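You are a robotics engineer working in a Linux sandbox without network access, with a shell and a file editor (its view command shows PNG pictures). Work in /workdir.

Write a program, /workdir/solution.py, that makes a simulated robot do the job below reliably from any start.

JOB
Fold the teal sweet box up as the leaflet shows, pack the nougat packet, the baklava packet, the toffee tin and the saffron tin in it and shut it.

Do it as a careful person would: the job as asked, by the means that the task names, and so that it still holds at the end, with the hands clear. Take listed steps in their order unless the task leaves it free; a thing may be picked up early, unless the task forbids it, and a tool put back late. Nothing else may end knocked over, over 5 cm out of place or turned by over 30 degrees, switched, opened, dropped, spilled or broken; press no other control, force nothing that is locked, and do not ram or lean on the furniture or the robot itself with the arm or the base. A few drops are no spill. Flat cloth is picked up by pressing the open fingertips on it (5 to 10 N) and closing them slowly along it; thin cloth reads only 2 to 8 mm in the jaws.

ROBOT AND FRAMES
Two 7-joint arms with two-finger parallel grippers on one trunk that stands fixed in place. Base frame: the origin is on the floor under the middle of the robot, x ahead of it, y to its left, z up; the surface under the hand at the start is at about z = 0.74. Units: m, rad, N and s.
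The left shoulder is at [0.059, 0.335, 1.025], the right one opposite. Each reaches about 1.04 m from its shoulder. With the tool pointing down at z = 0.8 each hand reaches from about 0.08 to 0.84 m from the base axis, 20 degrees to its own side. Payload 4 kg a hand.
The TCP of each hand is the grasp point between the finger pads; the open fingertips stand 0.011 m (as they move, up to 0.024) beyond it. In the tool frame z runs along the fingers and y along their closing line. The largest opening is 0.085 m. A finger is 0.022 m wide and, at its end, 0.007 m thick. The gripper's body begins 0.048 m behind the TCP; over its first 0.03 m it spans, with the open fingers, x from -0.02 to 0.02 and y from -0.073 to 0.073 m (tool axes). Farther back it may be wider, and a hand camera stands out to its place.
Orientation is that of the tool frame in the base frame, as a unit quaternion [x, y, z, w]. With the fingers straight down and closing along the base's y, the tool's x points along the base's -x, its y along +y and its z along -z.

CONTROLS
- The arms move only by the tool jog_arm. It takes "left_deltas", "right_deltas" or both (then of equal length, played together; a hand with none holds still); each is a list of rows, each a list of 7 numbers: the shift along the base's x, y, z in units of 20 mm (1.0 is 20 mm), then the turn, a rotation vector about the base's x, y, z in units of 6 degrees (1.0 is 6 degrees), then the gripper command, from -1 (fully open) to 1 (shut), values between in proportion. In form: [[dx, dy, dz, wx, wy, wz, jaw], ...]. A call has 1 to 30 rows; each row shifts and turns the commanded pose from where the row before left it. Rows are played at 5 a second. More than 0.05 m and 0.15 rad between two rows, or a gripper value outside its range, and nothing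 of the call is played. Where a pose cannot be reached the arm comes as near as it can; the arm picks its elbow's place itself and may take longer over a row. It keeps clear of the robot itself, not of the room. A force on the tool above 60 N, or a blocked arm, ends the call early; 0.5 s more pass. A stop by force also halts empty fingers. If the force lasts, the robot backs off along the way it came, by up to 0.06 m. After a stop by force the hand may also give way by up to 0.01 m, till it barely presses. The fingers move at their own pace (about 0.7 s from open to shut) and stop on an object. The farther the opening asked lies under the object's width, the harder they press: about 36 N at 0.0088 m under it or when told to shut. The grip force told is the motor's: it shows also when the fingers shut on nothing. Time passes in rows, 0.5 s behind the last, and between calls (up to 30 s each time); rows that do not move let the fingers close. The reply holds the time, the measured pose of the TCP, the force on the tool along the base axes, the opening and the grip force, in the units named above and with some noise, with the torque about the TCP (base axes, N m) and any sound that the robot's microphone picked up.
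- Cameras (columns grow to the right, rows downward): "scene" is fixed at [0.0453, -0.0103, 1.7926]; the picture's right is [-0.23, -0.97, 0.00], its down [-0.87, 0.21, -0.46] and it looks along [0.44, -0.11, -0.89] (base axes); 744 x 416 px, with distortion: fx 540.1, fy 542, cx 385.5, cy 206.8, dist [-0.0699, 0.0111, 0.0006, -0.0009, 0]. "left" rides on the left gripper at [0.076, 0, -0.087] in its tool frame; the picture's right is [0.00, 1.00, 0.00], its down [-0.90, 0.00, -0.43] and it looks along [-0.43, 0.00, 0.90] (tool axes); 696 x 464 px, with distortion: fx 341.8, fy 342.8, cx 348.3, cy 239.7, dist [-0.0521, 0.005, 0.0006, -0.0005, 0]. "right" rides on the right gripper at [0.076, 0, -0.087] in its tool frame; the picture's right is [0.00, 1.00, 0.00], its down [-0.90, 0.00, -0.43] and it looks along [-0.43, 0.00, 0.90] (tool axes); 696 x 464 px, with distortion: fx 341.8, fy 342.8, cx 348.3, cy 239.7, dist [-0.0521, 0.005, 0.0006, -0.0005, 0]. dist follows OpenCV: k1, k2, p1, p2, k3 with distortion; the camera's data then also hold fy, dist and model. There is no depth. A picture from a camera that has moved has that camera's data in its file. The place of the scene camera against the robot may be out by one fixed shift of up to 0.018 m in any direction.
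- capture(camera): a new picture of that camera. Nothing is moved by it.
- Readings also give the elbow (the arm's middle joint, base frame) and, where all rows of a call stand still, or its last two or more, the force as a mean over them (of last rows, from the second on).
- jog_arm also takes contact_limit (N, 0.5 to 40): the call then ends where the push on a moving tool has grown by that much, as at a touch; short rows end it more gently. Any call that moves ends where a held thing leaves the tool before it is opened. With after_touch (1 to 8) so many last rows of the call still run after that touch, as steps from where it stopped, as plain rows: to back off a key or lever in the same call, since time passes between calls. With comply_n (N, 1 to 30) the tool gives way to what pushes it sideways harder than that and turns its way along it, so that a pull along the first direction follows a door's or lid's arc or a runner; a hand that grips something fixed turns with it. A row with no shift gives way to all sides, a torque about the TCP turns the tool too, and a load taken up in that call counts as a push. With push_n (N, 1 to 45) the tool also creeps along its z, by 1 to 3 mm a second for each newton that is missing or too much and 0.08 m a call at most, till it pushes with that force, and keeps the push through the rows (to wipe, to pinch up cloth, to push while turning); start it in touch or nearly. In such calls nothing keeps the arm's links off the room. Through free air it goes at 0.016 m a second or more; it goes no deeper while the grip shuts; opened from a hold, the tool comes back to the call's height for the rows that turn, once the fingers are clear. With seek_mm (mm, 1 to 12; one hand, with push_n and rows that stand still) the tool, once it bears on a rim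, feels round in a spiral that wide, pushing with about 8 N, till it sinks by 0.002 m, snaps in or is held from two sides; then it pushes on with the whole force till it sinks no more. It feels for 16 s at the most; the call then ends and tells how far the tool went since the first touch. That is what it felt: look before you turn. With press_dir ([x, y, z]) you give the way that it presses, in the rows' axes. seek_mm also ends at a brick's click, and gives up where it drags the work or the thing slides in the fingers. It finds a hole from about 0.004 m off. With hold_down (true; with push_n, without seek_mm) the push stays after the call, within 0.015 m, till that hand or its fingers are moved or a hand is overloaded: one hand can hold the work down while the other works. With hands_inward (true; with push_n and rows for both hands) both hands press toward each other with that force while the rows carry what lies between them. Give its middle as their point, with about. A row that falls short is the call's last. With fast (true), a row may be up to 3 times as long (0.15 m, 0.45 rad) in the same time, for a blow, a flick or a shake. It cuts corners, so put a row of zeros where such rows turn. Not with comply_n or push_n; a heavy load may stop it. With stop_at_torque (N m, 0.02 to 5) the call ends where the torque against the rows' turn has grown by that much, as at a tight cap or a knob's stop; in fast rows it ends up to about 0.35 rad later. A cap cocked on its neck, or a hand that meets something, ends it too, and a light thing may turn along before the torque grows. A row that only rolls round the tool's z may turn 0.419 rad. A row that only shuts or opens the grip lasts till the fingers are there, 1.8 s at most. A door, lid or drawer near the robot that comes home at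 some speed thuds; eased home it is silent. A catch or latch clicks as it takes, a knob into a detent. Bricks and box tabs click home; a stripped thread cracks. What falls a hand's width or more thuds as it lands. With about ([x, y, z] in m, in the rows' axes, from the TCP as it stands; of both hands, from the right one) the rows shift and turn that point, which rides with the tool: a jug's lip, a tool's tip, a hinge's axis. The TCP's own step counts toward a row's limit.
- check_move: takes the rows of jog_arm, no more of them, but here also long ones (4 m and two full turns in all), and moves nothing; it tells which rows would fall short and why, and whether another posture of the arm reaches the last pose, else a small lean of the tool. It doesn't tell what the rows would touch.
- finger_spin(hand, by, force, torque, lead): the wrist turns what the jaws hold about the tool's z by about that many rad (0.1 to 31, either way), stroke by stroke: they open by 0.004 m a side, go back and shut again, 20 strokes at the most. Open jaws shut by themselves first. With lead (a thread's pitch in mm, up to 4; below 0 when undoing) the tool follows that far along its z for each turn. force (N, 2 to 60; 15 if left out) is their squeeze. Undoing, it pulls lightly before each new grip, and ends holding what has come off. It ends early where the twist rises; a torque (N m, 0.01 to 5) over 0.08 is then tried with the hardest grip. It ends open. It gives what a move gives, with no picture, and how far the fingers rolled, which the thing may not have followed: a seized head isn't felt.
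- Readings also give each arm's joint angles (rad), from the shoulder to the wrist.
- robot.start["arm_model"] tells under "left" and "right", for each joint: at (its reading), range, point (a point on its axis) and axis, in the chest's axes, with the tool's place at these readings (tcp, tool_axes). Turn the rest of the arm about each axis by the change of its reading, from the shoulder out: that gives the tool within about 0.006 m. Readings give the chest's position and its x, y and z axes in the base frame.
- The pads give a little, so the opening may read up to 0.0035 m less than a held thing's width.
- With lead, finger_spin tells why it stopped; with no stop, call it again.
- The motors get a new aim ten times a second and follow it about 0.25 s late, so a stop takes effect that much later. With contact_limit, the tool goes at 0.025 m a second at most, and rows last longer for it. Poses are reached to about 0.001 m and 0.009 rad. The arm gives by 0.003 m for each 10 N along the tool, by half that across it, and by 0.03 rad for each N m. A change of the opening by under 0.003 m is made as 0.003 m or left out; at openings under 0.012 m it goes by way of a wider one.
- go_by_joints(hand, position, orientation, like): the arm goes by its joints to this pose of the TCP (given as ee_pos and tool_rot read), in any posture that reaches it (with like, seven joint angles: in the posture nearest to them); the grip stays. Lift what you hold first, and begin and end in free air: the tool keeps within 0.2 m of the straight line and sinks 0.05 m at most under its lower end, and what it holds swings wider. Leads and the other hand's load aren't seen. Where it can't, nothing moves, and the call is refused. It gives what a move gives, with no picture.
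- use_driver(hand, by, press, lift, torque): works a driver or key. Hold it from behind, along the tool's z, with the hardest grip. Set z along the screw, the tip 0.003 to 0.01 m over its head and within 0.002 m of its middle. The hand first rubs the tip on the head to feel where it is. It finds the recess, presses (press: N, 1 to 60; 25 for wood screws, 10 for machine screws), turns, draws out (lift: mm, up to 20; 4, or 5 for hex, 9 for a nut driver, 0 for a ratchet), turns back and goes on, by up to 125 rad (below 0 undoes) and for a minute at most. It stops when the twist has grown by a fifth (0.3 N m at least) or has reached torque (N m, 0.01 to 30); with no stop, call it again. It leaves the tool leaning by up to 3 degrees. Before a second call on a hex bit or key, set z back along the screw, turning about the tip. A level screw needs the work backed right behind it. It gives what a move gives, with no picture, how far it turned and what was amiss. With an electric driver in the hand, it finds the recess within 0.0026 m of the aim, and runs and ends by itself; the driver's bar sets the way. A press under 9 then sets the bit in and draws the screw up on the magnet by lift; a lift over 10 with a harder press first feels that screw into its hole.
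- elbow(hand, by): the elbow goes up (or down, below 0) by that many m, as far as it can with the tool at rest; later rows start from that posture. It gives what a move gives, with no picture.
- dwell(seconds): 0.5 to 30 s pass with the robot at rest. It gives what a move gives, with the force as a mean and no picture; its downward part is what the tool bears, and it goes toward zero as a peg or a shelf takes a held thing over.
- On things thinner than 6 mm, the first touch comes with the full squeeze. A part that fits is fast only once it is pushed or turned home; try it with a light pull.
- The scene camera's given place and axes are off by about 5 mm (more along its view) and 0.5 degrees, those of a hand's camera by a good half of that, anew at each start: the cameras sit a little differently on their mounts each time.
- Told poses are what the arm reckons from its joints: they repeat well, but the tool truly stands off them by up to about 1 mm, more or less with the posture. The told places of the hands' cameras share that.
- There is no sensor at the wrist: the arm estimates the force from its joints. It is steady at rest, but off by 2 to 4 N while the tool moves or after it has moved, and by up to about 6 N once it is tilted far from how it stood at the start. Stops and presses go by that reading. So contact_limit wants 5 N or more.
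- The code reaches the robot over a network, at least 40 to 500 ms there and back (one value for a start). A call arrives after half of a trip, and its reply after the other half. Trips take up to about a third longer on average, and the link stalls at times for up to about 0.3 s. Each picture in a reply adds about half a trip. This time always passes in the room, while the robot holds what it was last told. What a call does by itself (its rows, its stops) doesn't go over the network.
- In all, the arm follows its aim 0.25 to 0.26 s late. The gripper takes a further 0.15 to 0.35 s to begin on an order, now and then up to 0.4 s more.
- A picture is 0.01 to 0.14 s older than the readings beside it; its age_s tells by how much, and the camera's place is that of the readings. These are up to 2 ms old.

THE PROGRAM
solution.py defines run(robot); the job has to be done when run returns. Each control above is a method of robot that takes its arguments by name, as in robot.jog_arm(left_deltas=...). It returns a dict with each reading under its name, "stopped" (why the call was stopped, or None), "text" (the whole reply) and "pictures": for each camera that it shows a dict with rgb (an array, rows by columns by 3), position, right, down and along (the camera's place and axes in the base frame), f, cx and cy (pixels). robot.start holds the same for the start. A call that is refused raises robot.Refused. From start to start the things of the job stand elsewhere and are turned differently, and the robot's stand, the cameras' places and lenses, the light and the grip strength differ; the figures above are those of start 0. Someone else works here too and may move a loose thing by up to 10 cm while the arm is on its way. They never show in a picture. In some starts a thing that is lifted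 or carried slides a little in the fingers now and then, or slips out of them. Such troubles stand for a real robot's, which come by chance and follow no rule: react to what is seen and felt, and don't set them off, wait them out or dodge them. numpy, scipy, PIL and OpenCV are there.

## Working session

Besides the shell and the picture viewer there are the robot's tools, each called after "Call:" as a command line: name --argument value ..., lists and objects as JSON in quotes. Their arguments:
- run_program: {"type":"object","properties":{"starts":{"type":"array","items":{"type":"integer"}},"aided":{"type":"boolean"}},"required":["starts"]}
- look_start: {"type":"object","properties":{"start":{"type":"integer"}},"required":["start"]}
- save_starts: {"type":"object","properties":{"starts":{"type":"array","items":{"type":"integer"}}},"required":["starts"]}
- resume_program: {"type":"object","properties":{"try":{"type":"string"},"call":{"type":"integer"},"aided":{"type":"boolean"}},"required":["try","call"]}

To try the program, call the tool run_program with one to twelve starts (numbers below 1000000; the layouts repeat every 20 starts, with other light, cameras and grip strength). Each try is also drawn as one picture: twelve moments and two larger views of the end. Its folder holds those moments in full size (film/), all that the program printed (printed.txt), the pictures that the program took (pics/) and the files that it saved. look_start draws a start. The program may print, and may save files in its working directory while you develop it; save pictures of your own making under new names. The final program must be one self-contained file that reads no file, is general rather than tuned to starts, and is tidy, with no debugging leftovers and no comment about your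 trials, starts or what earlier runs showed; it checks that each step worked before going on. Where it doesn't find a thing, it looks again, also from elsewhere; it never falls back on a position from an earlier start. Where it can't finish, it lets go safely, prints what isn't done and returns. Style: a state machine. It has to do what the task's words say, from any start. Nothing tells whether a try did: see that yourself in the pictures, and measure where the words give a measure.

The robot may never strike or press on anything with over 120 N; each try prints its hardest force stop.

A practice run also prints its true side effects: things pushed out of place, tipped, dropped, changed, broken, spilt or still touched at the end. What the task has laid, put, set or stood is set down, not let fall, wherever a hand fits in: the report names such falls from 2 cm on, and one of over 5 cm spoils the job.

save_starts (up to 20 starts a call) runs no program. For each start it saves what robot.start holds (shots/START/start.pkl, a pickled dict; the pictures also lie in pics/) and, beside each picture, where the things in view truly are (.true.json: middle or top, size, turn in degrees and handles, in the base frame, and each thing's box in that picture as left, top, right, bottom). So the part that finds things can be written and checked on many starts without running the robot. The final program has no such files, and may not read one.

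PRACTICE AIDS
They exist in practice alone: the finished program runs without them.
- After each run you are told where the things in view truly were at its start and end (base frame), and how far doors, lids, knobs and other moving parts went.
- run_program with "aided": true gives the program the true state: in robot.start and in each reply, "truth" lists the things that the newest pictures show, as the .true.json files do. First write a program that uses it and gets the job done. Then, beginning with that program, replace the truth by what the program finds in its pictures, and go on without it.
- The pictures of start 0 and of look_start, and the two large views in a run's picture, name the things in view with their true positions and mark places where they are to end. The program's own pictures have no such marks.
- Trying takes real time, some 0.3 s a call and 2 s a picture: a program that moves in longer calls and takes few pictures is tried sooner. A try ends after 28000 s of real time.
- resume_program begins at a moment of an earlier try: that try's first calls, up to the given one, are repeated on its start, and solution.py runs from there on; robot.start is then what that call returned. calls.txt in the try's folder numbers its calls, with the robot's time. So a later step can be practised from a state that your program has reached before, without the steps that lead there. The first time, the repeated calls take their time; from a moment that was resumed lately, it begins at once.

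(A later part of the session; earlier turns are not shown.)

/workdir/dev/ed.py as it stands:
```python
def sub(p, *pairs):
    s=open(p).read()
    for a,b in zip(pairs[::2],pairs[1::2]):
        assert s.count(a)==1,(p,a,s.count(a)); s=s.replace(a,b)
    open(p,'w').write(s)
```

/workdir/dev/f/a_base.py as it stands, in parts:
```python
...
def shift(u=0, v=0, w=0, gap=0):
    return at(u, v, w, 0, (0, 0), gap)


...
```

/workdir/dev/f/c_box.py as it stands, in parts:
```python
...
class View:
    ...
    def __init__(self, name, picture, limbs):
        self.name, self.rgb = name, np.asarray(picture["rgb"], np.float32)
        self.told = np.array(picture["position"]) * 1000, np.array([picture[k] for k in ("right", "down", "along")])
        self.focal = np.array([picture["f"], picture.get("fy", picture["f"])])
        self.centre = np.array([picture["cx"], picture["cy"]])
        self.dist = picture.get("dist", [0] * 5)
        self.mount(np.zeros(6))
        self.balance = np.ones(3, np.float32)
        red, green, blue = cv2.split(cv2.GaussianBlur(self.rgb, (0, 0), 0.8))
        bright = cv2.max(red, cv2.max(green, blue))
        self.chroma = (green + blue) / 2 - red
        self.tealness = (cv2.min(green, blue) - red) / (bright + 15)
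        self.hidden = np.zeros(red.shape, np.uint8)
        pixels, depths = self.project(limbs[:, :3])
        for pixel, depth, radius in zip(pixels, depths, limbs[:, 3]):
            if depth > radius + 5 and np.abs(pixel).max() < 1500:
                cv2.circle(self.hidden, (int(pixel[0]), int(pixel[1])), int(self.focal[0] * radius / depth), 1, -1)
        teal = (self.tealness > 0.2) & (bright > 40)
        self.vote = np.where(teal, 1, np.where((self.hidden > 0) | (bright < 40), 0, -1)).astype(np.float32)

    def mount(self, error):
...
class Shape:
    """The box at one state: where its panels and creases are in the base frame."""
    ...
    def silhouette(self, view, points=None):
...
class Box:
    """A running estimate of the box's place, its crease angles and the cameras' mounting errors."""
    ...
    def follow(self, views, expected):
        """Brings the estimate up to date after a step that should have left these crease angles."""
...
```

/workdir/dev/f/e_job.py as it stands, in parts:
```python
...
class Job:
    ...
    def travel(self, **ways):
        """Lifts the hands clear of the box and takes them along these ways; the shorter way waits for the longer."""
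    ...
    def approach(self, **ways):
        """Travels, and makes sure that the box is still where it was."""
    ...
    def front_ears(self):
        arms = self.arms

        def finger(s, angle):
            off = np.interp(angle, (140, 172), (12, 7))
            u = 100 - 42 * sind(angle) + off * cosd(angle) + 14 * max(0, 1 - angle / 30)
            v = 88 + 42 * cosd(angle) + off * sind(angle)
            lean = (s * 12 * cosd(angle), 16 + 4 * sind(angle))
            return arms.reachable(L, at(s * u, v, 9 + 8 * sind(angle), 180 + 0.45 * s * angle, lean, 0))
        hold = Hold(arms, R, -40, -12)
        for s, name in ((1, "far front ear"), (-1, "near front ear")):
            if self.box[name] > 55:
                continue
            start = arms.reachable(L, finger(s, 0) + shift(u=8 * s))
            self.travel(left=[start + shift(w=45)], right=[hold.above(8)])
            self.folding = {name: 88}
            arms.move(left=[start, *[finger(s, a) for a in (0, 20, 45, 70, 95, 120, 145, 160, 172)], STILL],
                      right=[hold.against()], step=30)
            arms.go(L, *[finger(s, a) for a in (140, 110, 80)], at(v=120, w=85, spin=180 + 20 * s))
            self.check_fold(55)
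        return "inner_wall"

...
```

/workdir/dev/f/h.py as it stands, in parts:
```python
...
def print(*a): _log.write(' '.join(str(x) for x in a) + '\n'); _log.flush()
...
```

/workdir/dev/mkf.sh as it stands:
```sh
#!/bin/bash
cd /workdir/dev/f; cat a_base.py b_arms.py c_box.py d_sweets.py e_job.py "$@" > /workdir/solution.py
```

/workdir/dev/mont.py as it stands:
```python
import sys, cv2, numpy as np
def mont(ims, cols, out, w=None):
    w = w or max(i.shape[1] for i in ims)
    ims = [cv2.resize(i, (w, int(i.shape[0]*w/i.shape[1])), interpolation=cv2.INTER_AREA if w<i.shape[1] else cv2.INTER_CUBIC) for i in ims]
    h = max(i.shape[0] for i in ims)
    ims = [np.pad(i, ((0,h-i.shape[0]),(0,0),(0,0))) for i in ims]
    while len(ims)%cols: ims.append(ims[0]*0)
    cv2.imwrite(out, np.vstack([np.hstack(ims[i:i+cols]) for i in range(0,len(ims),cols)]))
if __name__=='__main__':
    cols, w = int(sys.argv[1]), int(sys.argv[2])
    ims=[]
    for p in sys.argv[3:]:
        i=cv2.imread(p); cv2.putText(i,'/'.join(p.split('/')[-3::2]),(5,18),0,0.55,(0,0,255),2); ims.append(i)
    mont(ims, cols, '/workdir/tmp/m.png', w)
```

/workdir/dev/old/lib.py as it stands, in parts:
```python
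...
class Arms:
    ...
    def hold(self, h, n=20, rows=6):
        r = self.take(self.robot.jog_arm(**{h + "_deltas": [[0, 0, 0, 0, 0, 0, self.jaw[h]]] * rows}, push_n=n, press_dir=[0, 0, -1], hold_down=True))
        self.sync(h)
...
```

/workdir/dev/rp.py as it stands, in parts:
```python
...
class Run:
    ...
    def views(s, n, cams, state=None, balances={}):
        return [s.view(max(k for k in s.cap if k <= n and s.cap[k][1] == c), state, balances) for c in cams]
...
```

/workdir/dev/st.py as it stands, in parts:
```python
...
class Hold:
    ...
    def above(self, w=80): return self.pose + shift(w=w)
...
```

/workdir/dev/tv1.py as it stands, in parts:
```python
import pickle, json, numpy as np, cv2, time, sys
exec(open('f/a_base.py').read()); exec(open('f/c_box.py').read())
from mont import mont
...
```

```bash
cd /workdir/dev; python3 - <<'E'
from ed import sub
sub('f/c_box.py','''        teal = (self.tealness > 0.2) & (bright > 40)
        self.vote = np.where(teal, 1, np.where((self.hidden > 0) | (bright < 40), 0, -1)).astype(np.float32)
''','''        unknown = (self.hidden > 0) | (bright < 40)
        self.vote = np.where(unknown, 0, np.where(self.tealness > 0.2, 1, -1)).astype(np.float32)
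''')
E
sed -n '/== pack/,$p' ../runs/052_start105/log.txt | cut -c1-200 | head -90
```

```text
== pack call 173 t278
 174 t284 travel l 50,330,250 d0,0,0 F0,-1,0 r 50,-440,251 d0,0,1 F0,1,1 
  LOOK 177 ok=True q[259, 553, 259, 553] cpu0.98 at 654,127,744,-3 err 0.5,-0.8,0.5,-0.3 
  FIND 177 nou True e0,0,0 f0.40 m0.12 *e0,0,0 f0.40 m0.15 true -74,414,6 y36.0 t0
 178 t289 travel l -74,415,100 d0,0,0 F0,-1,0 g70.0/0 
  FIND 179 nou True *e1,0,0 f0.58 m0.18 e1,0,0 f0.59 m0.15 true -74,414,6 y36.0 t0
 180 t291 travel l -73,414,55 d0,0,0 F-1,-1,-1 g70.0/0 
  FIND 181 nou True *e1,0,0 f0.58 m0.20 e1,-1,0 f0.58 m0.15 true -74,414,6 y36.0 t0
 182 t293 pick_up l -73,414,30 d0,0,0 F-2,-2,0 g70.0/0 
 183 t295 feel_down l -73,414,0 d0,0,0 F-1,-1,1 g70.0/0 
 184 t297 pick_up l -73,414,0 d0,0,0 F-1,-1,0 g40.9/13 
 185 t298 pick_up l -72,413,31 d1,0,1 F0,-1,0 g40.9/12 
   STOP stopped in row 5 (left hand): the held thing left the tool; the commanded pose is now the measured one
 186 t300 low l -65,263,33 d0,0,0 F-1,0,0 g38.9/0 
Setback in packing the sweets: stopped in row 5 (left hand): the held thing left the tool; the commanded pose is now the measured one
 187 t302 back_off l -65,263,123 d0,0,0 F-1,-2,0 g38.9/0 r 49,-439,251 d0,0,0 F-1,0,1 
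  LOOK 190 ok=True q[208, 440, 208, 440] cpu0.83 at 654,128,744,-4 err 1.2,-0.4,0.5,-0.6 
== pack call 190 t302
 191 t307 travel l 50,330,249 d0,0,-1 F-2,-1,-1 r 50,-440,250 d0,0,0 F-1,0,1 
  LOOK 194 ok=True q[251, 537, 251, 537] cpu1.06 at 653,127,744,-3 err 0.5,-0.9,0.5,-0.4 
  FIND 194 nou True *e0,-1,-1 f0.50 m0.09 e12,83,-89 f0.08 m0.15 true -69,318,10 y55.0 t0
 195 t312 travel l -68,318,101 d0,0,1 F-1,-1,0 g70.0/0 
  FIND 196 nou True e1,-1,1 f0.65 m0.14 *e1,-1,1 f0.66 m0.15 true -69,318,10 y55.0 t0
 197 t314 travel l -68,318,55 d0,0,0 F0,-1,0 g70.0/0 
  FIND 198 nou True *e1,-1,1 f0.67 m0.16 e1,-1,1 f0.67 m0.15 true -69,318,10 y55.0 t0
 199 t316 pick_up l -68,317,30 d0,0,0 F0,-1,-1 g70.0/0 
 200 t318 feel_down l -68,318,-1 d0,0,-1 F-1,-1,-1 g70.0/0 
 201 t320 pick_up l -67,318,1 d0,0,1 F-2,-1,0 g40.9/12 
 202 t321 pick_up l -67,317,30 d0,0,0 F-1,-1,-1 g40.9/12 
 203 t323 low l -60,160,36 d0,0,0 F-1,0,-1 g40.9/12 
 204 t325 travel l 35,-35,76 d0,0,0 F-2,0,0 g40.9/13 
  LOOK 206 ok=True q[110, 240, 110, 240] cpu0.79 at 654,126,744,-3 err 0.6,-1.5,0.5,-0.5 
  HELD nou seen 0.8,-1.5,0.0 f0.38 true -0.3,-1.1,1.9 t0
 207 t327 put_in l 35,-33,69 d0,0,-1 F-1,-1,0 g40.9/12 
 208 t331 feel_down l 35,-34,3 d0,0,1 F-4,1,3 g40.9/12 
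 209 t334 let_go l 35,-33,109 d0,1,-1 F-1,0,0 g50.1/0 
  FIND 210 nou True *e1,1,1 f0.63 m0.15 true 36,-34,13 y86.0 t0
== pack call 210 t334
 211 t338 travel l 50,331,250 d0,1,0 F0,-1,0 r 50,-441,250 d0,-1,0 F-1,0,0 
  LOOK 214 ok=True q[260, 538, 260, 538] cpu1.21 at 653,127,744,-3 err 0.4,-1.1,0.5,-0.4 
  FIND 214 bak True *e2,0,0 f0.52 m0.80 e2,0,0 f0.52 m0.15 true -13,-506,6 y9.0 t0
 215 t343 travel r -12,-505,100 d0,1,0 F0,0,1 g74.5/0 
  FIND 216 bak True *e3,-1,0 f0.62 m0.75 e2,-1,0 f0.62 m0.15 true -13,-506,6 y9.0 t0
 217 t345 travel r -11,-507,55 d0,-1,0 F0,0,-1 g74.5/0 
  FIND 218 bak True *e4,-1,0 f0.63 m0.71 e2,-1,0 f0.64 m0.15 true -13,-506,6 y9.0 t0
 219 t347 pick_up r -10,-506,29 d0,0,0 F-1,-1,-1 g74.5/0 
 220 t348 feel_down r -10,-506,-1 d0,0,0 F0,0,0 g74.5/0 
 221 t350 pick_up r -10,-506,-1 d0,0,0 F0,0,0 g42.3/0 
 222 t352 pick_up r -10,-506,29 d0,0,0 F0,0,-1 g42.3/0 
Setback in packing the sweets: the fingers didn't get the baklava packet
 223 t354 back_off l 51,330,250 d1,0,0 F-1,-1,0 r -9,-506,119 d0,0,0 F0,0,-1 g42.3/0 
  LOOK 226 ok=True q[173, 413, 173, 413] cpu1.13 at 653,127,744,-3 err 0.2,-0.8,0.5,-0.3 
== pack call 226 t354
 227 t358 travel l 51,330,250 d1,0,0 F0,-1,0 r 50,-440,250 d0,0,0 F-2,0,0 
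  LOOK 230 ok=True q[257, 542, 257, 542] cpu1.28 at 653,127,744,-3 err 0.3,-1.1,0.5,-0.3 
  FIND 230 bak True *e1,-1,0 f0.51 m0.82 true -93,-499,6 y7.0 t0
 231 t363 travel r -92,-500,100 d0,1,0 F1,1,-1 g73.9/0 
  FIND 232 bak True *e2,-2,0 f0.63 m0.74 e2,-2,0 f0.63 m0.15 true -93,-499,6 y7.0 t0
 233 t365 travel r -91,-501,54 d0,0,0 F0,1,1 g73.9/0 
  FIND 234 bak True *e1,-2,0 f0.64 m0.72 e1,-1,0 f0.64 m0.15 true -93,-499,6 y7.0 t0
 235 t366 pick_up r -91,-500,30 d0,0,0 F0,-1,-1 g73.9/0 
 236 t368 feel_down r -92,-501,0 d0,0,0 F-1,0,1 g73.9/0 
 237 t370 pick_up r -91,-501,0 d1,0,0 F-2,0,0 g45.1/14 
   STOP stopped in row 2 (right hand): the held thing left the tool; the commanded pose is now the measured one
 238 t372 pick_up r -91,-500,30 d0,0,0 F0,1,0 g42.8/0 
Setback in packing the sweets: stopped in row 2 (right hand): the held thing left the tool; the commanded pose is now the measured one
 239 t374 back_off l 51,330,250 d0,0,0 F-1,-1,0 r -91,-501,121 d0,0,1 F-1,-1,-1 g42.8/0 
  LOOK 242 ok=True q[173, 415, 173, 415] cpu1.07 at 653,127,744,-3 err 0.1,-1.2,0.5,-0.3 
== pack call 242 t374
 243 t378 travel l 50,329,250 d0,-1,0 F0,-1,0 r 50,-440,250 d0,0,0 F0,0,0 
  LOOK 246 ok=True q[260, 537, 260, 537] cpu1.24 at 653,127,744,-3 err 0.3,-0.9,0.5,-0.3 
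  FIND 246 bak True *e1,-1,0 f0.50 m0.81 e1,-1,0 f0.51 m0.15 true -93,-500,6 y7.0 t0
 247 t384 travel r -92,-501,100 d-1,0,0 F-2,1,1 g73.9/0 
  FIND 248 bak True *e2,-1,0 f0.62 m0.74 e2,-1,0 f0.63 m0.15 true -93,-500,6 y7.0 t0
 249 t386 travel r -91,-501,55 d0,0,0 F-1,0,0 g73.9/0 
  FIND 250 bak True *e3,0,0 f0.63 m0.72 e1,-1,0 f0.65 m0.15 true -93,-500,6 y7.0 t0
 251 t387 pick_up r -90,-501,29 d0,0,-1 F0,1,1 g73.9/0 
 252 t389 feel_down r -90,-500,-1 d0,0,0 F0,2,0 g73.9/0 
 253 t392 pick_up r -90,-500,0 d0,0,0 F0,2,1 g45.1/17 
 254 t393 pick_up r -90,-500,29 d1,0,0 F0,0,-2 g45.1/17 
 255 t393 low r -90,-500,36 d1,0,0 F0,0,-1 g45.1/17 
 256 t396 bring r -89,-500,36 d1,0,0 F-1,0,-2 g45.1/17 
 257 t398 low r -148,-365,36 d1,0,0 F0,0,0 g45.1/16 
 258 t401 low r -148,-37,35 d1,-1,-1 F0,-1,-1 g45.1/18 
 259 t404 travel r -34,-36,76 d1,-1,0 F0,-1,1 g45.1/17 
  LOOK 261 ok=True q[99, 168, 99, 168] cpu0.87 at 654,128,744,-3 err 0.8,-0.1,0.5,-0.5 
  HELD bak seen 3.0,-2.2,2.0 f0.37 true 0.7,-3.2,-1.1 t3
 262 t407 put_in r -36,-34,70 d-1,0,0 F-1,0,1 g45.1/17 
 263 t410 feel_down r -36,-33,7 d-1,1,4 F-1,0,6 g45.1/18 
 264 t413 let_go r -36,-34,110 d-1,0,0 F0,0,0 g54.3/0 
```

```bash
cd /workdir/dev; sed -n '/== near_side/,/== inner_wall/p' ../runs/052_start105/log.txt | cut -c1-170; cat > q7.py <<'E'
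from rp import *
r=Run('052_start105')
for e in r.ev:
    if e[0]=='follow' and e[1] in (34,):
        _,n,cams,state,cov,firm,exp,tf,tr=e
        b=Box(); b.state=state.copy(); b.covariance=cov.copy(); b.firm=firm
        vs=r.views(n,cams,state); print(b.follow(vs,exp), b.state[:4]-tf, b.state[4:18], state[:4]-tf)
        for v in vs:
            im=v.rgb[...,::-1].astype(np.uint8).copy(); s=Shape(b.state).silhouette(v)
            c,_=cv2.findContours(s,cv2.RETR_LIST,cv2.CHAIN_APPROX_NONE); cv2.drawContours(im,c,-1,(0,0,255),1)
            c,_=cv2.findContours(v.hidden,cv2.RETR_LIST,cv2.CHAIN_APPROX_NONE); cv2.drawContours(im,c,-1,(0,255,255),1)
            cv2.imwrite(f'/workdir/tmp/v{v.name}.png',im)
E
python3 q7.py; python3 mont.py 3 620 ../tmp/v{scene,left,right}.png
```

```text
== near_side call 11 t22
 12 t25 travel l -161,18,30 d-1,0,-1 F0,-2,1 g24.4/0 r 39,-12,27 d-1,0,-1 F0,0,0 
  LOOK 15 ok=True q[189, 201] cpu0.13 at 649,128,746,-2 err -0.2,-1.8,2.5,0.1 
 16 t28 land l -159,17,-3 d2,-1,5 F-1,-2,8 g24.4/0 r 39,-13,5 d8,4,21 F2,1,20 
  LOOK 19 ok=True q[168, 175] cpu0.09 at 648,128,744,-2 err -0.3,-1.8,0.5,0.1 
 20 t32 stroke l -148,17,25 d-6,-1,-3 F-9,-2,-1 g24.4/0 r 39,-13,7 d11,4,25 F5,2,22 ns=34
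 21 t38 fold_pane l -122,17,85 d1,-1,1 F-1,0,0 r 40,-13,7 d11,4,25 F5,1,21 ns=61
  LOOK 24 ok=True q[194, 202] cpu0.23 at 652,127,744,-3 err -0.1,-1.8,0.5,0.0 ns:61/61
== far_side call 24 t38
 25 t43 travel l 161,17,32 d0,-1,0 F0,-1,0 g24.1/0 r -39,-12,29 d1,0,1 F-1,0,1 
  LOOK 28 ok=True q[184, 205] cpu0.16 at 653,127,744,-3 err 0.6,-2.0,0.5,-0.1 
 29 t46 land l 162,17,1 d1,-1,3 F0,-1,4 g24.1/0 r -40,-12,7 d9,5,24 F1,0,25 
 30 t50 stroke l 146,23,25 d6,4,2 F11,2,0 g24.1/1 r -41,-12,7 d5,6,22 F-4,0,26 Fs=30
 31 t56 fold_pane l 125,18,87 d1,0,0 F0,-1,0 r -41,-12,7 d5,6,22 F-3,0,26 Fs=59
  LOOK 34 ok=True q[141, 242, 141, 242] cpu0.96 at 656,128,744,-3 err 5.7,-2.3,0.5,-1.4 ns:53/61 Fs:67/59
== front_ears call 34 t56
 35 t60 travel l 135,130,55 d1,0,1 F-1,-1,0 r -40,-11,16 d0,1,0 F0,1,0 
 36 t65 front_ear l 88,47,13 d0,-1,3 F-3,-1,3 r -42,-13,7 d7,4,24 F-2,0,25 Fs=38 Ffe=172
 37 t68 front_ear l 61,120,85 d0,0,0 F0,-1,0 Fs=46 Ffe=90
  LOOK 40 ok=True q[279, 320] cpu0.29 at 651,128,744,-2 err 0.9,-1.7,0.5,-0.1 Ffe:91/90
 41 t72 travel l -134,130,54 d0,0,0 F0,-2,0 r -40,-13,16 d0,-1,0 F0,1,-1 
 42 t76 front_ear l -87,47,10 d0,-1,0 F-1,0,2 r -42,-13,7 d6,4,23 F-2,-2,27 ns=48 nfe=168
 43 t80 front_ear l -61,119,85 d0,-1,0 F-1,-1,0 nfe=89
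  LOOK 46 ok=True q[224, 238] cpu0.12 at 649,128,744,-2 err -0.7,-1.7,0.5,0.0 nfe:90/89
== inner_wall call 46 t80
True [ 5.7 -2.3  0.5 -1.4] [ 0.4  0.1  0.1 -0.   0.  -0.  53.2 -0.1 -0.2  0.  67.1  0.2  0.1  0. ] [ 3.1 -3.3  0.5 -1.2]
```

View /workdir/tmp/m.png

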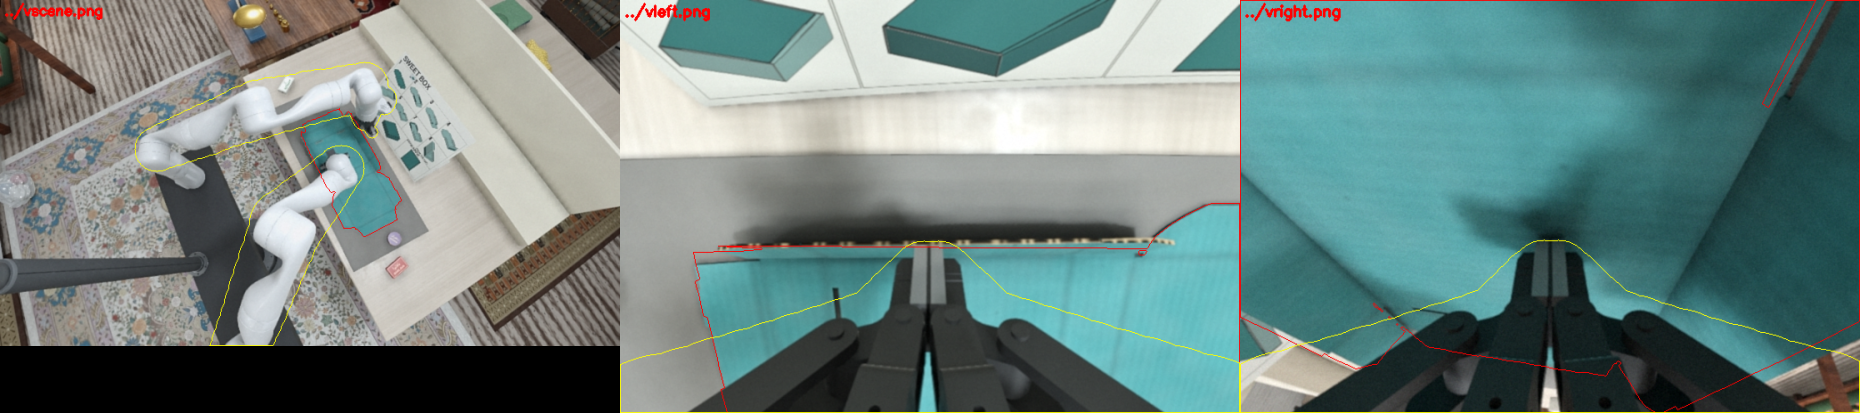

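```bash
cd /workdir/dev; python3 - <<'E'
from ed import sub
sub('f/e_job.py','''            self.travel(left=[start + shift(w=45)], right=[hold.above(8)])
''','''            self.approach(left=[start + shift(w=45)], right=[hold.above(8)])
''')
E
python3 fake2.py 0 5 2>&1 | tail -5; ./mkf.sh h.py
```

```text
spins [np.float64(0.0827941736495437), np.float64(0.0827941736495437)]
== roll_over call 0 t0
== lock call 19 t34
The box is folded, packed and shut.
```

Call:
run_program --starts '[1003,1013,76,63,74,1002,1008,1010,1011,1012,1017,1019]' --aided true

```text
start 1003: the program ran to its end; ended at 524 s after 298 calls; force stops 0; side effects: none; picture: runs/055_start1003/film.png
truly, at the start (base frame, m): teal sweet box middle [0.461, 0.033, 0.745], turned 180.0 degrees; nougat packet middle [0.528, 0.401, 0.752], turned 55.0 degrees; teal sweet box inside top [0.461, 0.031, 0.747], turned 180.0 degrees; baklava packet middle [0.358, -0.403, 0.754], turned -55.0 degrees; toffee tin middle [0.428, 0.268, 0.753], turned 12.0 degrees; saffron tin middle [0.56, -0.407, 0.753], turned 102.0 degrees; teal sweet box wall top middle [0.461, 0.176, 0.745], turned to -0.0 degrees (shut 90.0, open 0.0); teal sweet box front wall middle [0.461, 0.149, 0.745], turned to -0.0 degrees (shut 90.0, open 0.0); teal sweet box inner wall middle [0.461, 0.203, 0.745], turned to 0.0 degrees (shut 90.0, open 0.0); teal sweet box left front ear middle [0.582, 0.15, 0.745], turned to -0.0 degrees (shut 90.0, open 0.0); teal sweet box left side middle [0.582, 0.033, 0.745], turned to 0.0 degrees (shut 90.0, open 0.0); teal sweet box lid middle [0.461, -0.193, 0.745], turned to 0.0 degrees (shut 90.0, open 0.0); teal sweet box right front ear middle [0.341, 0.151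, 0.745], turned to -0.0 degrees (shut 90.0, open 0.0); teal sweet box back wall middle [0.461, -0.083, 0.745], turned to -0.0 degrees (shut 90.0, open 0.0); teal sweet box right lid wing middle [0.35, -0.196, 0.745], turned to 0.0 degrees (shut 90.0, open 0.0); teal sweet box right back ear middle [0.34, -0.082, 0.745], turned to 0.0 degrees (shut 90.0, open 0.0)
truly, at the end (base frame, m): teal sweet box middle [0.463, 0.034, 0.745], turned 179.0 degrees; teal sweet box inside top [0.463, 0.033, 0.747], turned 179.0 degrees; teal sweet box wall top middle [0.465, 0.123, 0.794], turned to 89.2 degrees (shut 90.0, open 0.0); teal sweet box front wall middle [0.465, 0.126, 0.77], turned to 89.4 degrees (shut 90.0, open 0.0); teal sweet box inner wall middle [0.465, 0.119, 0.77], turned to 90.0 degrees (shut 90.0, open 0.0); teal sweet box lid flap middle [0.465, 0.115, 0.77], turned to 86.0 degrees (shut 90.0, open 0.0); teal sweet box back wall middle [0.462, -0.058, 0.77], turned to 87.4 degrees (shut 90.0, open 0.0); teal sweet box left back ear middle [0.532, -0.055, 0.77], turned to 89.5 degrees (shut 90.0, open 0.0); teal sweet box lid middle [0.463, 0.027, 0.792], turned to 93.7 degrees (shut 90.0, open 0.0); teal sweet box left side middle [0.56, 0.033, 0.77], turned to 89.4 degrees (shut 90.0, open 0.0); teal sweet box left lid wing middle [0.556, 0.029, 0.773], turned to 87.8 degrees (shut 90.0, open 0.0); grey work mat middle [0.461, -0.027, 0.742], turned -90.0 degrees; teal sweet box right lid wing middle [0.371, 0.031, 0.773], turned to 87.8 degrees (shut 90.0, open 0.0); teal sweet box right side middle [0.367, 0.036, 0.77], turned to 89.4 degrees (shut 90.0, open 0.0); box leaflet middle [0.777, -0.055, 0.873], turned -89.0 degrees
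truly, parts that move: teal sweet box wall top turns from 90 (shut) to 0 (open) degrees: -0 at the start, -0 to 90.6 on the way, 89.2 at the end; teal sweet box front wall turns from 90 (shut) to 0 (open) degrees: -0 at the start, -0 to 91.8 on the way, 89.4 at the end; teal sweet box inner wall turns from 90 (shut) to 0 (open) degrees: 0 at the start, 0 to 121.2 on the way, 90 at the end; teal sweet box left front ear turns from 90 (shut) to 0 (open) degrees: -0 at the start, -0 to 168.4 on the way, 89.6 at the end; teal sweet box left side turns from 90 (shut) to 0 (open) degrees: 0 at the start, 0 to 89.7 on the way, 89.4 at the end; teal sweet box lid turns from 90 (shut) to 0 (open) degrees: 0 at the start, -1 to 93.7 on the way, 93.7 at the end; teal sweet box right front ear turns from 90 (shut) to 0 (open) degrees: -0 at the start, -0 to 170.3 on the way, 89.6 at the end; teal sweet box back wall turns from 90 (shut) to 0 (open) degrees: -0 at the start, -0 to 90.5 on the way, 87.4 at the end

start 1013: the program ran to its end; ended at 481 s after 294 calls; force stops 0; side effects: none; picture: runs/055_start1013/film.png
truly, at the start (base frame, m): teal sweet box middle [0.633, 0.126, 0.745], turned -180.0 degrees; nougat packet middle [0.52, 0.397, 0.754], turned 27.0 degrees; teal sweet box inside top [0.633, 0.124, 0.747], turned -180.0 degrees; baklava packet middle [0.497, -0.254, 0.754], turned 56.0 degrees; toffee tin middle [0.681, 0.43, 0.753], turned 101.0 degrees; saffron tin middle [0.61, -0.3, 0.753], turned 15.0 degrees; teal sweet box right lid wing middle [0.524, -0.104, 0.745], turned to 0.0 degrees (shut 90.0, open 0.0); teal sweet box right back ear middle [0.513, 0.01, 0.745], turned to 0.0 degrees (shut 90.0, open 0.0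); teal sweet box lid middle [0.635, -0.1, 0.745], turned to 0.0 degrees (shut 90.0, open 0.0); teal sweet box right front ear middle [0.512, 0.243, 0.745], turned to -0.0 degrees (shut 90.0, open 0.0); teal sweet box back wall middle [0.634, 0.01, 0.745], turned to -0.0 degrees (shut 90.0, open 0.0); teal sweet box inner wall middle [0.632, 0.296, 0.745], turned to 0.0 degrees (shut 90.0, open 0.0); teal sweet box wall top middle [0.632, 0.269, 0.745], turned to -0.0 degrees (shut 90.0, open 0.0); teal sweet box lid flap middle [0.636, -0.206, 0.745], turned to 0.0 degrees (shut 90.0, open 0.0); teal sweet box front wall middle [0.632, 0.242, 0.745], turned to -0.0 degrees (shut 90.0, open 0.0); grey work mat middle [0.634, 0.066, 0.742], turned -90.0 degrees
truly, at the end (base frame, m): teal sweet box middle [0.638, 0.128, 0.745], turned 179.0 degrees; teal sweet box inside top [0.638, 0.127, 0.747], turned 179.0 degrees; teal sweet box wall top middle [0.639, 0.217, 0.794], turned to 89.4 degrees (shut 90.0, open 0.0); teal sweet box front wall middle [0.639, 0.22, 0.77], turned to 89.4 degrees (shut 90.0, open 0.0); teal sweet box inner wall middle [0.639, 0.213, 0.77], turned to 89.8 degrees (shut 90.0, open 0.0); teal sweet box lid flap middle [0.639, 0.209, 0.771], turned to 86.2 degrees (shut 90.0, open 0.0); teal sweet box back wall middle [0.636, 0.036, 0.77], turned to 87.4 degrees (shut 90.0, open 0.0); teal sweet box left back ear middle [0.706, 0.039, 0.77], turned to 89.5 degrees (shut 90.0, open 0.0); teal sweet box lid middle [0.637, 0.121, 0.792], turned to 93.5 degrees (shut 90.0, open 0.0); grey work mat middle [0.633, 0.067, 0.742], turned -90.0 degrees; teal sweet box left side middle [0.734, 0.127, 0.77], turned to 89.3 degrees (shut 90.0, open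 0.0); teal sweet box left lid wing middle [0.73, 0.123, 0.773], turned to 87.7 degrees (shut 90.0, open 0.0); teal sweet box right lid wing middle [0.545, 0.126, 0.773], turned to 87.7 degrees (shut 90.0, open 0.0); teal sweet box right side middle [0.541, 0.13, 0.77], turned to 89.3 degrees (shut 90.0, open 0.0); box leaflet middle [0.955, 0.057, 0.873], turned -86.0 degrees
truly, parts that move: teal sweet box right lid wing turns from 90 (shut) to 0 (open) degrees: 0 at the start, 0 to 89.5 on the way, 87.7 at the end; teal sweet box right back ear turns from 90 (shut) to 0 (open) degrees: 0 at the start, 0 to 172 on the way, 89.3 at the end; teal sweet box lid turns from 90 (shut) to 0 (open) degrees: 0 at the start, -1.4 to 93.5 on the way, 93.5 at the end; teal sweet box right front ear turns from 90 (shut) to 0 (open) degrees: -0 at the start, -0 to 171.2 on the way, 89.6 at the end; teal sweet box back wall turns from 90 (shut) to 0 (open) degrees: -0 at the start, -0.1 to 90.5 on the way, 87.4 at the end; teal sweet box inner wall turns from 90 (shut) to 0 (open) degrees: 0 at the start, 0 to 109.4 on the way, 89.8 at the end; teal sweet box wall top turns from 90 (shut) to 0 (open) degrees: -0 at the start, -0 to 98.7 on the way, 89.4 at the end; teal sweet box lid flap turns from 90 (shut) to 0 (open) degrees: 0 at the start, 0 to 100.2 on the way, 86.2 at the end

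start 76: the program ran to its end; ended at 554 s after 304 calls; force stops 0; side effects: none; picture: runs/055_start76/film.png
truly, at the start (base frame, m): teal sweet box middle [0.589, 0.002, 0.745], turned 179.0 degrees; nougat packet middle [0.492, 0.31, 0.754], turned 160.0 degrees; teal sweet box inside top [0.589, 0.001, 0.747], turned 179.0 degrees; baklava packet middle [0.457, -0.431, 0.754], turned -151.0 degrees; toffee tin middle [0.592, 0.266, 0.753], turned -175.0 degrees; saffron tin middle [0.605, -0.462, 0.752], turned -41.0 degrees; teal sweet box right front ear middle [0.471, 0.122, 0.745], turned to -0.0 degrees (shut 90.0, open 0.0); teal sweet box inner wall middle [0.592, 0.172, 0.745], turned to 0.0 degrees (shut 90.0, open 0.0); teal sweet box wall top middle [0.592, 0.145, 0.745], turned to -0.0 degrees (shut 90.0, open 0.0); teal sweet box right lid wing middle [0.474, -0.225, 0.745], turned to 0.0 degrees (shut 90.0, open 0.0); teal sweet box front wall middle [0.591, 0.118, 0.745], turned to -0.0 degrees (shut 90.0, open 0.0); teal sweet box lid middle [0.584, -0.224, 0.745], turned to 0.0 degrees (shut 90.0, open 0.0); teal sweet box right back ear middle [0.466, -0.111, 0.745], turned to 0.0 degrees (shut 90.0, open 0.0); teal sweet box lid flap middle [0.582, -0.33, 0.745], turned to 0.0 degrees (shut 90.0, open 0.0); teal sweet box back wall middle [0.587, -0.113, 0.745], turned to -0.0 degrees (shut 90.0, open 0.0); teal sweet box right side middle [0.468, 0.005, 0.745], turned to 0.0 degrees (shut 90.0, open 0.0)
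truly, at the end (base frame, m): teal sweet box middle [0.59, -0.002, 0.745], turned 178.0 degrees; teal sweet box wall top middle [0.593, 0.087, 0.794], turned to 88.3 degrees (shut 90.0, open 0.0); teal sweet box front wall middle [0.593, 0.09, 0.77], turned to 89.4 degrees (shut 90.0, open 0.0); teal sweet box inner wall middle [0.593, 0.083, 0.77], turned to 90.9 degrees (shut 90.0, open 0.0); teal sweet box lid flap middle [0.593, 0.079, 0.771], turned to 86.3 degrees (shut 90.0, open 0.0); teal sweet box back wall middle [0.587, -0.094, 0.77], turned to 87.4 degrees (shut 90.0, open 0.0); teal sweet box left back ear middle [0.657, -0.092, 0.77], turned to 89.5 degrees (shut 90.0, open 0.0); teal sweet box lid middle [0.59, -0.009, 0.792], turned to 93.4 degrees (shut 90.0, open 0.0); teal sweet box left lid wing middle [0.683, -0.009, 0.774], turned to 87.7 degrees (shut 90.0, open 0.0); teal sweet box left side middle [0.687, -0.005, 0.77], turned to 89.3 degrees (shut 90.0, open 0.0); grey work mat middle [0.588, -0.058, 0.742], turned -91.0 degrees; teal sweet box right lid wing middle [0.497, -0.003, 0.774], turned to 87.7 degrees (shut 90.0, open 0.0); teal sweet box right side middle [0.494, 0.002, 0.77], turned to 89.3 degrees (shut 90.0, open 0.0); box leaflet middle [0.886, -0.063, 0.873], turned -92.0 degrees
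truly, parts that move: teal sweet box right front ear turns from 90 (shut) to 0 (open) degrees: -0 at the start, -0 to 171.9 on the way, 89.6 at the end; teal sweet box inner wall turns from 90 (shut) to 0 (open) degrees: 0 at the start, 0 to 121.7 on the way, 90.9 at the end; teal sweet box wall top turns from 90 (shut) to 0 (open) degrees: -0 at the start, -0 to 89.7 on the way, 88.3 at the end; teal sweet box right lid wing turns from 90 (shut) to 0 (open) degrees: 0 at the start, 0 to 89.8 on the way, 87.7 at the end; teal sweet box front wall turns from 90 (shut) to 0 (open) degrees: -0 at the start, -0 to 92.1 on the way, 89.4 at the end; teal sweet box lid turns from 90 (shut) to 0 (open) degrees: 0 at the start, -3.3 to 93.4 on the way, 93.4 at the end; teal sweet box right back ear turns from 90 (shut) to 0 (open) degrees: 0 at the start, 0 to 172 on the way, 89.3 at the end; teal sweet box lid flap turns from 90 (shut) to 0 (open) degrees: 0 at the start, 0 to 101 on the way, 86.3 at the end

start 63: the program ran to its end; ended at 162 s after 122 calls; force stops 0; side effects: none; picture: runs/055_start63/film.png
truly, at the start (base frame, m): teal sweet box middle [0.461, 0.033, 0.745], turned 180.0 degrees; nougat packet middle [0.528, 0.402, 0.752], turned 55.0 degrees; teal sweet box inside top [0.461, 0.031, 0.747], turned 180.0 degrees; baklava packet middle [0.358, -0.402, 0.754], turned -55.0 degrees; toffee tin middle [0.428, 0.268, 0.753], turned 12.0 degrees; saffron tin middle [0.56, -0.407, 0.753], turned 102.0 degrees; teal sweet box lid middle [0.461, -0.193, 0.745], turned to 0.0 degrees (shut 90.0, open 0.0); teal sweet box right lid wing middle [0.35, -0.196, 0.745], turned to 0.0 degrees (shut 90.0, open 0.0); teal sweet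 box back wall middle [0.461, -0.083, 0.745], turned to -0.0 degrees (shut 90.0, open 0.0); teal sweet box front wall middle [0.461, 0.149, 0.745], turned to -0.0 degrees (shut 90.0, open 0.0); teal sweet box wall top middle [0.461, 0.176, 0.745], turned to -0.0 degrees (shut 90.0, open 0.0); teal sweet box inner wall middle [0.461, 0.203, 0.745], turned to 0.0 degrees (shut 90.0, open 0.0); teal sweet box right back ear middle [0.34, -0.082, 0.745], turned to 0.0 degrees (shut 90.0, open 0.0); teal sweet box right front ear middle [0.341, 0.151, 0.745], turned to -0.0 degrees (shut 90.0, open 0.0); teal sweet box lid flap middle [0.46, -0.299, 0.745], turned to 0.0 degrees (shut 90.0, open 0.0); teal sweet box left lid wing middle [0.571, -0.197, 0.745], turned to 0.0 degrees (shut 90.0, open 0.0)
truly, at the end (base frame, m): teal sweet box middle [0.461, 0.035, 0.745], turned -180.0 degrees; nougat packet middle [0.528, 0.402, 0.752], turned 55.0 degrees; teal sweet box inside top [0.461, 0.033, 0.747], turned -180.0 degrees; baklava packet middle [0.358, -0.402, 0.754], turned -55.0 degrees; toffee tin middle [0.429, 0.268, 0.753], turned 12.0 degrees; grey work mat middle [0.461, -0.027, 0.742], turned -90.0 degrees; teal sweet box back wall middle [0.462, -0.081, 0.746], turned to 0.3 degrees (shut 90.0, open 0.0); teal sweet box left side middle [0.574, 0.036, 0.763], turned to 47.0 degrees (shut 90.0, open 0.0); teal sweet box right side middle [0.351, 0.034, 0.766], turned to 57.4 degrees (shut 90.0, open 0.0); teal sweet box inner wall middle [0.46, 0.174, 0.802], turned to 34.3 degrees (shut 90.0, open 0.0); teal sweet box left back ear middle [0.575, -0.079, 0.763], turned to 0.0 degrees (shut 90.0, open 0.0); teal sweet box right back ear middle [0.353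, -0.081, 0.766], turned to 0.0 degrees (shut 90.0, open 0.0); teal sweet box left front ear middle [0.552, 0.126, 0.783], turned to 86.0 degrees (shut 90.0, open 0.0); teal sweet box right front ear middle [0.375, 0.123, 0.781], turned to 88.8 degrees (shut 90.0, open 0.0); teal sweet box wall top middle [0.46, 0.168, 0.776], turned to 9.6 degrees (shut 90.0, open 0.0); teal sweet box front wall middle [0.46, 0.146, 0.76], turned to 36.1 degrees (shut 90.0, open 0.0)
truly, parts that move: teal sweet box lid turns from 90 (shut) to 0 (open) degrees: 0 at the start, -0.4 to 0 on the way, -0.3 at the end; teal sweet box right lid wing turns from 90 (shut) to 0 (open) degrees: 0 at the start, 0 to 0 on the way, 0 at the end; teal sweet box back wall turns from 90 (shut) to 0 (open) degrees: -0 at the start, -0 to 0.4 on the way, 0.3 at the end; teal sweet box front wall turns from 90 (shut) to 0 (open) degrees: -0 at the start, -0 to 36.1 on the way, 36.1 at the end; teal sweet box wall top turns from 90 (shut) to 0 (open) degrees: -0 at the start, -0 to 31.8 on the way, 9.6 at the end; teal sweet box inner wall turns from 90 (shut) to 0 (open) degrees: 0 at the start, 0 to 107.5 on the way, 34.3 at the end; teal sweet box right back ear turns from 90 (shut) to 0 (open) degrees: 0 at the start, 0 to 0 on the way, 0 at the end; teal sweet box right front ear turns from 90 (shut) to 0 (open) degrees: -0 at the start, -0 to 171.3 on the way, 88.8 at the end

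start 74: the program ran to its end; ended at 497 s after 297 calls; force stops 0; side effects: none; picture: runs/055_start74/film.png
truly, at the start (base frame, m): teal sweet box middle [0.601, 0.048, 0.745], turned -178.0 degrees; nougat packet middle [0.472, 0.392, 0.753], turned -20.0 degrees; teal sweet box inside top [0.601, 0.046, 0.747], turned -178.0 degrees; baklava packet middle [0.64, -0.394, 0.754], turned 100.0 degrees; toffee tin middle [0.493, 0.28, 0.753], turned 1.0 degrees; saffron tin middle [0.724, -0.375, 0.753], turned -86.0 degrees; teal sweet box right lid wing middle [0.499, -0.186, 0.745], turned to 0.0 degrees (shut 90.0, open 0.0); teal sweet box right front ear middle [0.476, 0.16, 0.745], turned to -0.0 degrees (shut 90.0, open 0.0); teal sweet box lid flap middle [0.613, -0.285, 0.745], turned to 0.0 degrees (shut 90.0, open 0.0); teal sweet box lid middle [0.609, -0.179, 0.745], turned to 0.0 degrees (shut 90.0, open 0.0); teal sweet box right side middle [0.48, 0.043, 0.745], turned to 0.0 degrees (shut 90.0, open 0.0); teal sweet box right back ear middle [0.485, -0.072, 0.745], turned to 0.0 degrees (shut 90.0, open 0.0); teal sweet box front wall middle [0.597, 0.163, 0.745], turned to -0.0 degrees (shut 90.0, open 0.0); teal sweet box wall top middle [0.596, 0.191, 0.745], turned to -0.0 degrees (shut 90.0, open 0.0); teal sweet box inner wall middle [0.595, 0.217, 0.745], turned to 0.0 degrees (shut 90.0, open 0.0); teal sweet box back wall middle [0.605, -0.068, 0.745], turned to -0.0 degrees (shut 90.0, open 0.0)
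truly, at the end (base frame, m): teal sweet box middle [0.601, 0.043, 0.745], turned -179.0 degrees; teal sweet box inside top [0.601, 0.041, 0.747], turned -179.0 degrees; teal sweet box wall top middle [0.599, 0.131, 0.793], turned to 92.5 degrees (shut 90.0, open 0.0); teal sweet box front wall middle [0.599, 0.135, 0.77], turned to 89.4 degrees (shut 90.0, open 0.0); teal sweet box inner wall middle [0.599, 0.127, 0.77], turned to 86.7 degrees (shut 90.0, open 0.0); teal sweet box lid flap middle [0.599, 0.123, 0.771], turned to 86.0 degrees (shut 90.0, open 0.0); teal sweet box back wall middle [0.602, -0.05, 0.77], turned to 87.4 degrees (shut 90.0, open 0.0); teal sweet box left back ear middle [0.672, -0.044, 0.77], turned to 89.4 degrees (shut 90.0, open 0.0); teal sweet box lid middle [0.601, 0.036, 0.792], turned to 93.6 degrees (shut 90.0, open 0.0); teal sweet box left side middle [0.697, 0.045, 0.77], turned to 89.4 degrees (shut 90.0, open 0.0); teal sweet box left lid wing middle [0.693, 0.04, 0.773], turned to 87.8 degrees (shut 90.0, open 0.0); grey work mat middle [0.603, -0.012, 0.742], turned -88.0 degrees; teal sweet box right lid wing middle [0.508, 0.037, 0.773], turned to 87.8 degrees (shut 90.0, open 0.0); teal sweet box right side middle [0.504, 0.041, 0.77], turned to 89.4 degrees (shut 90.0, open 0.0); box leaflet middle [0.905, -0.058, 0.873], turned -91.0 degrees
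truly, parts that move: teal sweet box right lid wing turns from 90 (shut) to 0 (open) degrees: 0 at the start, 0 to 89.7 on the way, 87.8 at the end; teal sweet box right front ear turns from 90 (shut) to 0 (open) degrees: -0 at the start, -0 to 170.8 on the way, 89.6 at the end; teal sweet box lid flap turns from 90 (shut) to 0 (open) degrees: 0 at the start, 0 to 98.4 on the way, 86 at the end; teal sweet box lid turns from 90 (shut) to 0 (open) degrees: 0 at the start, -1 to 93.6 on the way, 93.6 at the end; teal sweet box right side turns from 90 (shut) to 0 (open) degrees: 0 at the start, 0 to 90 on the way, 89.4 at the end; teal sweet box right back ear turns from 90 (shut) to 0 (open) degrees: 0 at the start, 0 to 172 on the way, 89.4 at the end; teal sweet box front wall turns from 90 (shut) to 0 (open) degrees: -0 at the start, -0 to 90.6 on the way, 89.4 at the end; teal sweet box wall top turns from 90 (shut) to 0 (open) degrees: -0 at the start, -0 to 117.3 on the way, 92.5 at the end

start 1002: the program ran to its end; ended at 519 s after 296 calls; force stops 0; side effects: none; picture: runs/055_start1002/film.png
truly, at the start (base frame, m): teal sweet box middle [0.506, 0.046, 0.745], turned -179.0 degrees; nougat packet middle [0.618, 0.392, 0.752], turned 2.0 degrees; teal sweet box inside top [0.506, 0.045, 0.747], turned -179.0 degrees; baklava packet middle [0.38, -0.351, 0.754], turned 83.0 degrees; toffee tin middle [0.375, 0.328, 0.753], turned -130.0 degrees; saffron tin middle [0.642, -0.374, 0.753], turned 72.0 degrees; teal sweet box right lid wing middle [0.4, -0.185, 0.745], turned to 0.0 degrees (shut 90.0, open 0.0); teal sweet box lid middle [0.511, -0.18, 0.745], turned to 0.0 degrees (shut 90.0, open 0.0); teal sweet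 box right back ear middle [0.388, -0.071, 0.745], turned to 0.0 degrees (shut 90.0, open 0.0); teal sweet box right front ear middle [0.383, 0.161, 0.745], turned to -0.0 degrees (shut 90.0, open 0.0); teal sweet box back wall middle [0.508, -0.069, 0.745], turned to -0.0 degrees (shut 90.0, open 0.0); teal sweet box front wall middle [0.504, 0.162, 0.745], turned to -0.0 degrees (shut 90.0, open 0.0); teal sweet box wall top middle [0.503, 0.19, 0.745], turned to -0.0 degrees (shut 90.0, open 0.0); teal sweet box inner wall middle [0.503, 0.217, 0.745], turned to 0.0 degrees (shut 90.0, open 0.0); teal sweet box lid flap middle [0.513, -0.286, 0.745], turned to 0.0 degrees (shut 90.0, open 0.0); teal sweet box right side middle [0.385, 0.044, 0.745], turned to 0.0 degrees (shut 90.0, open 0.0)
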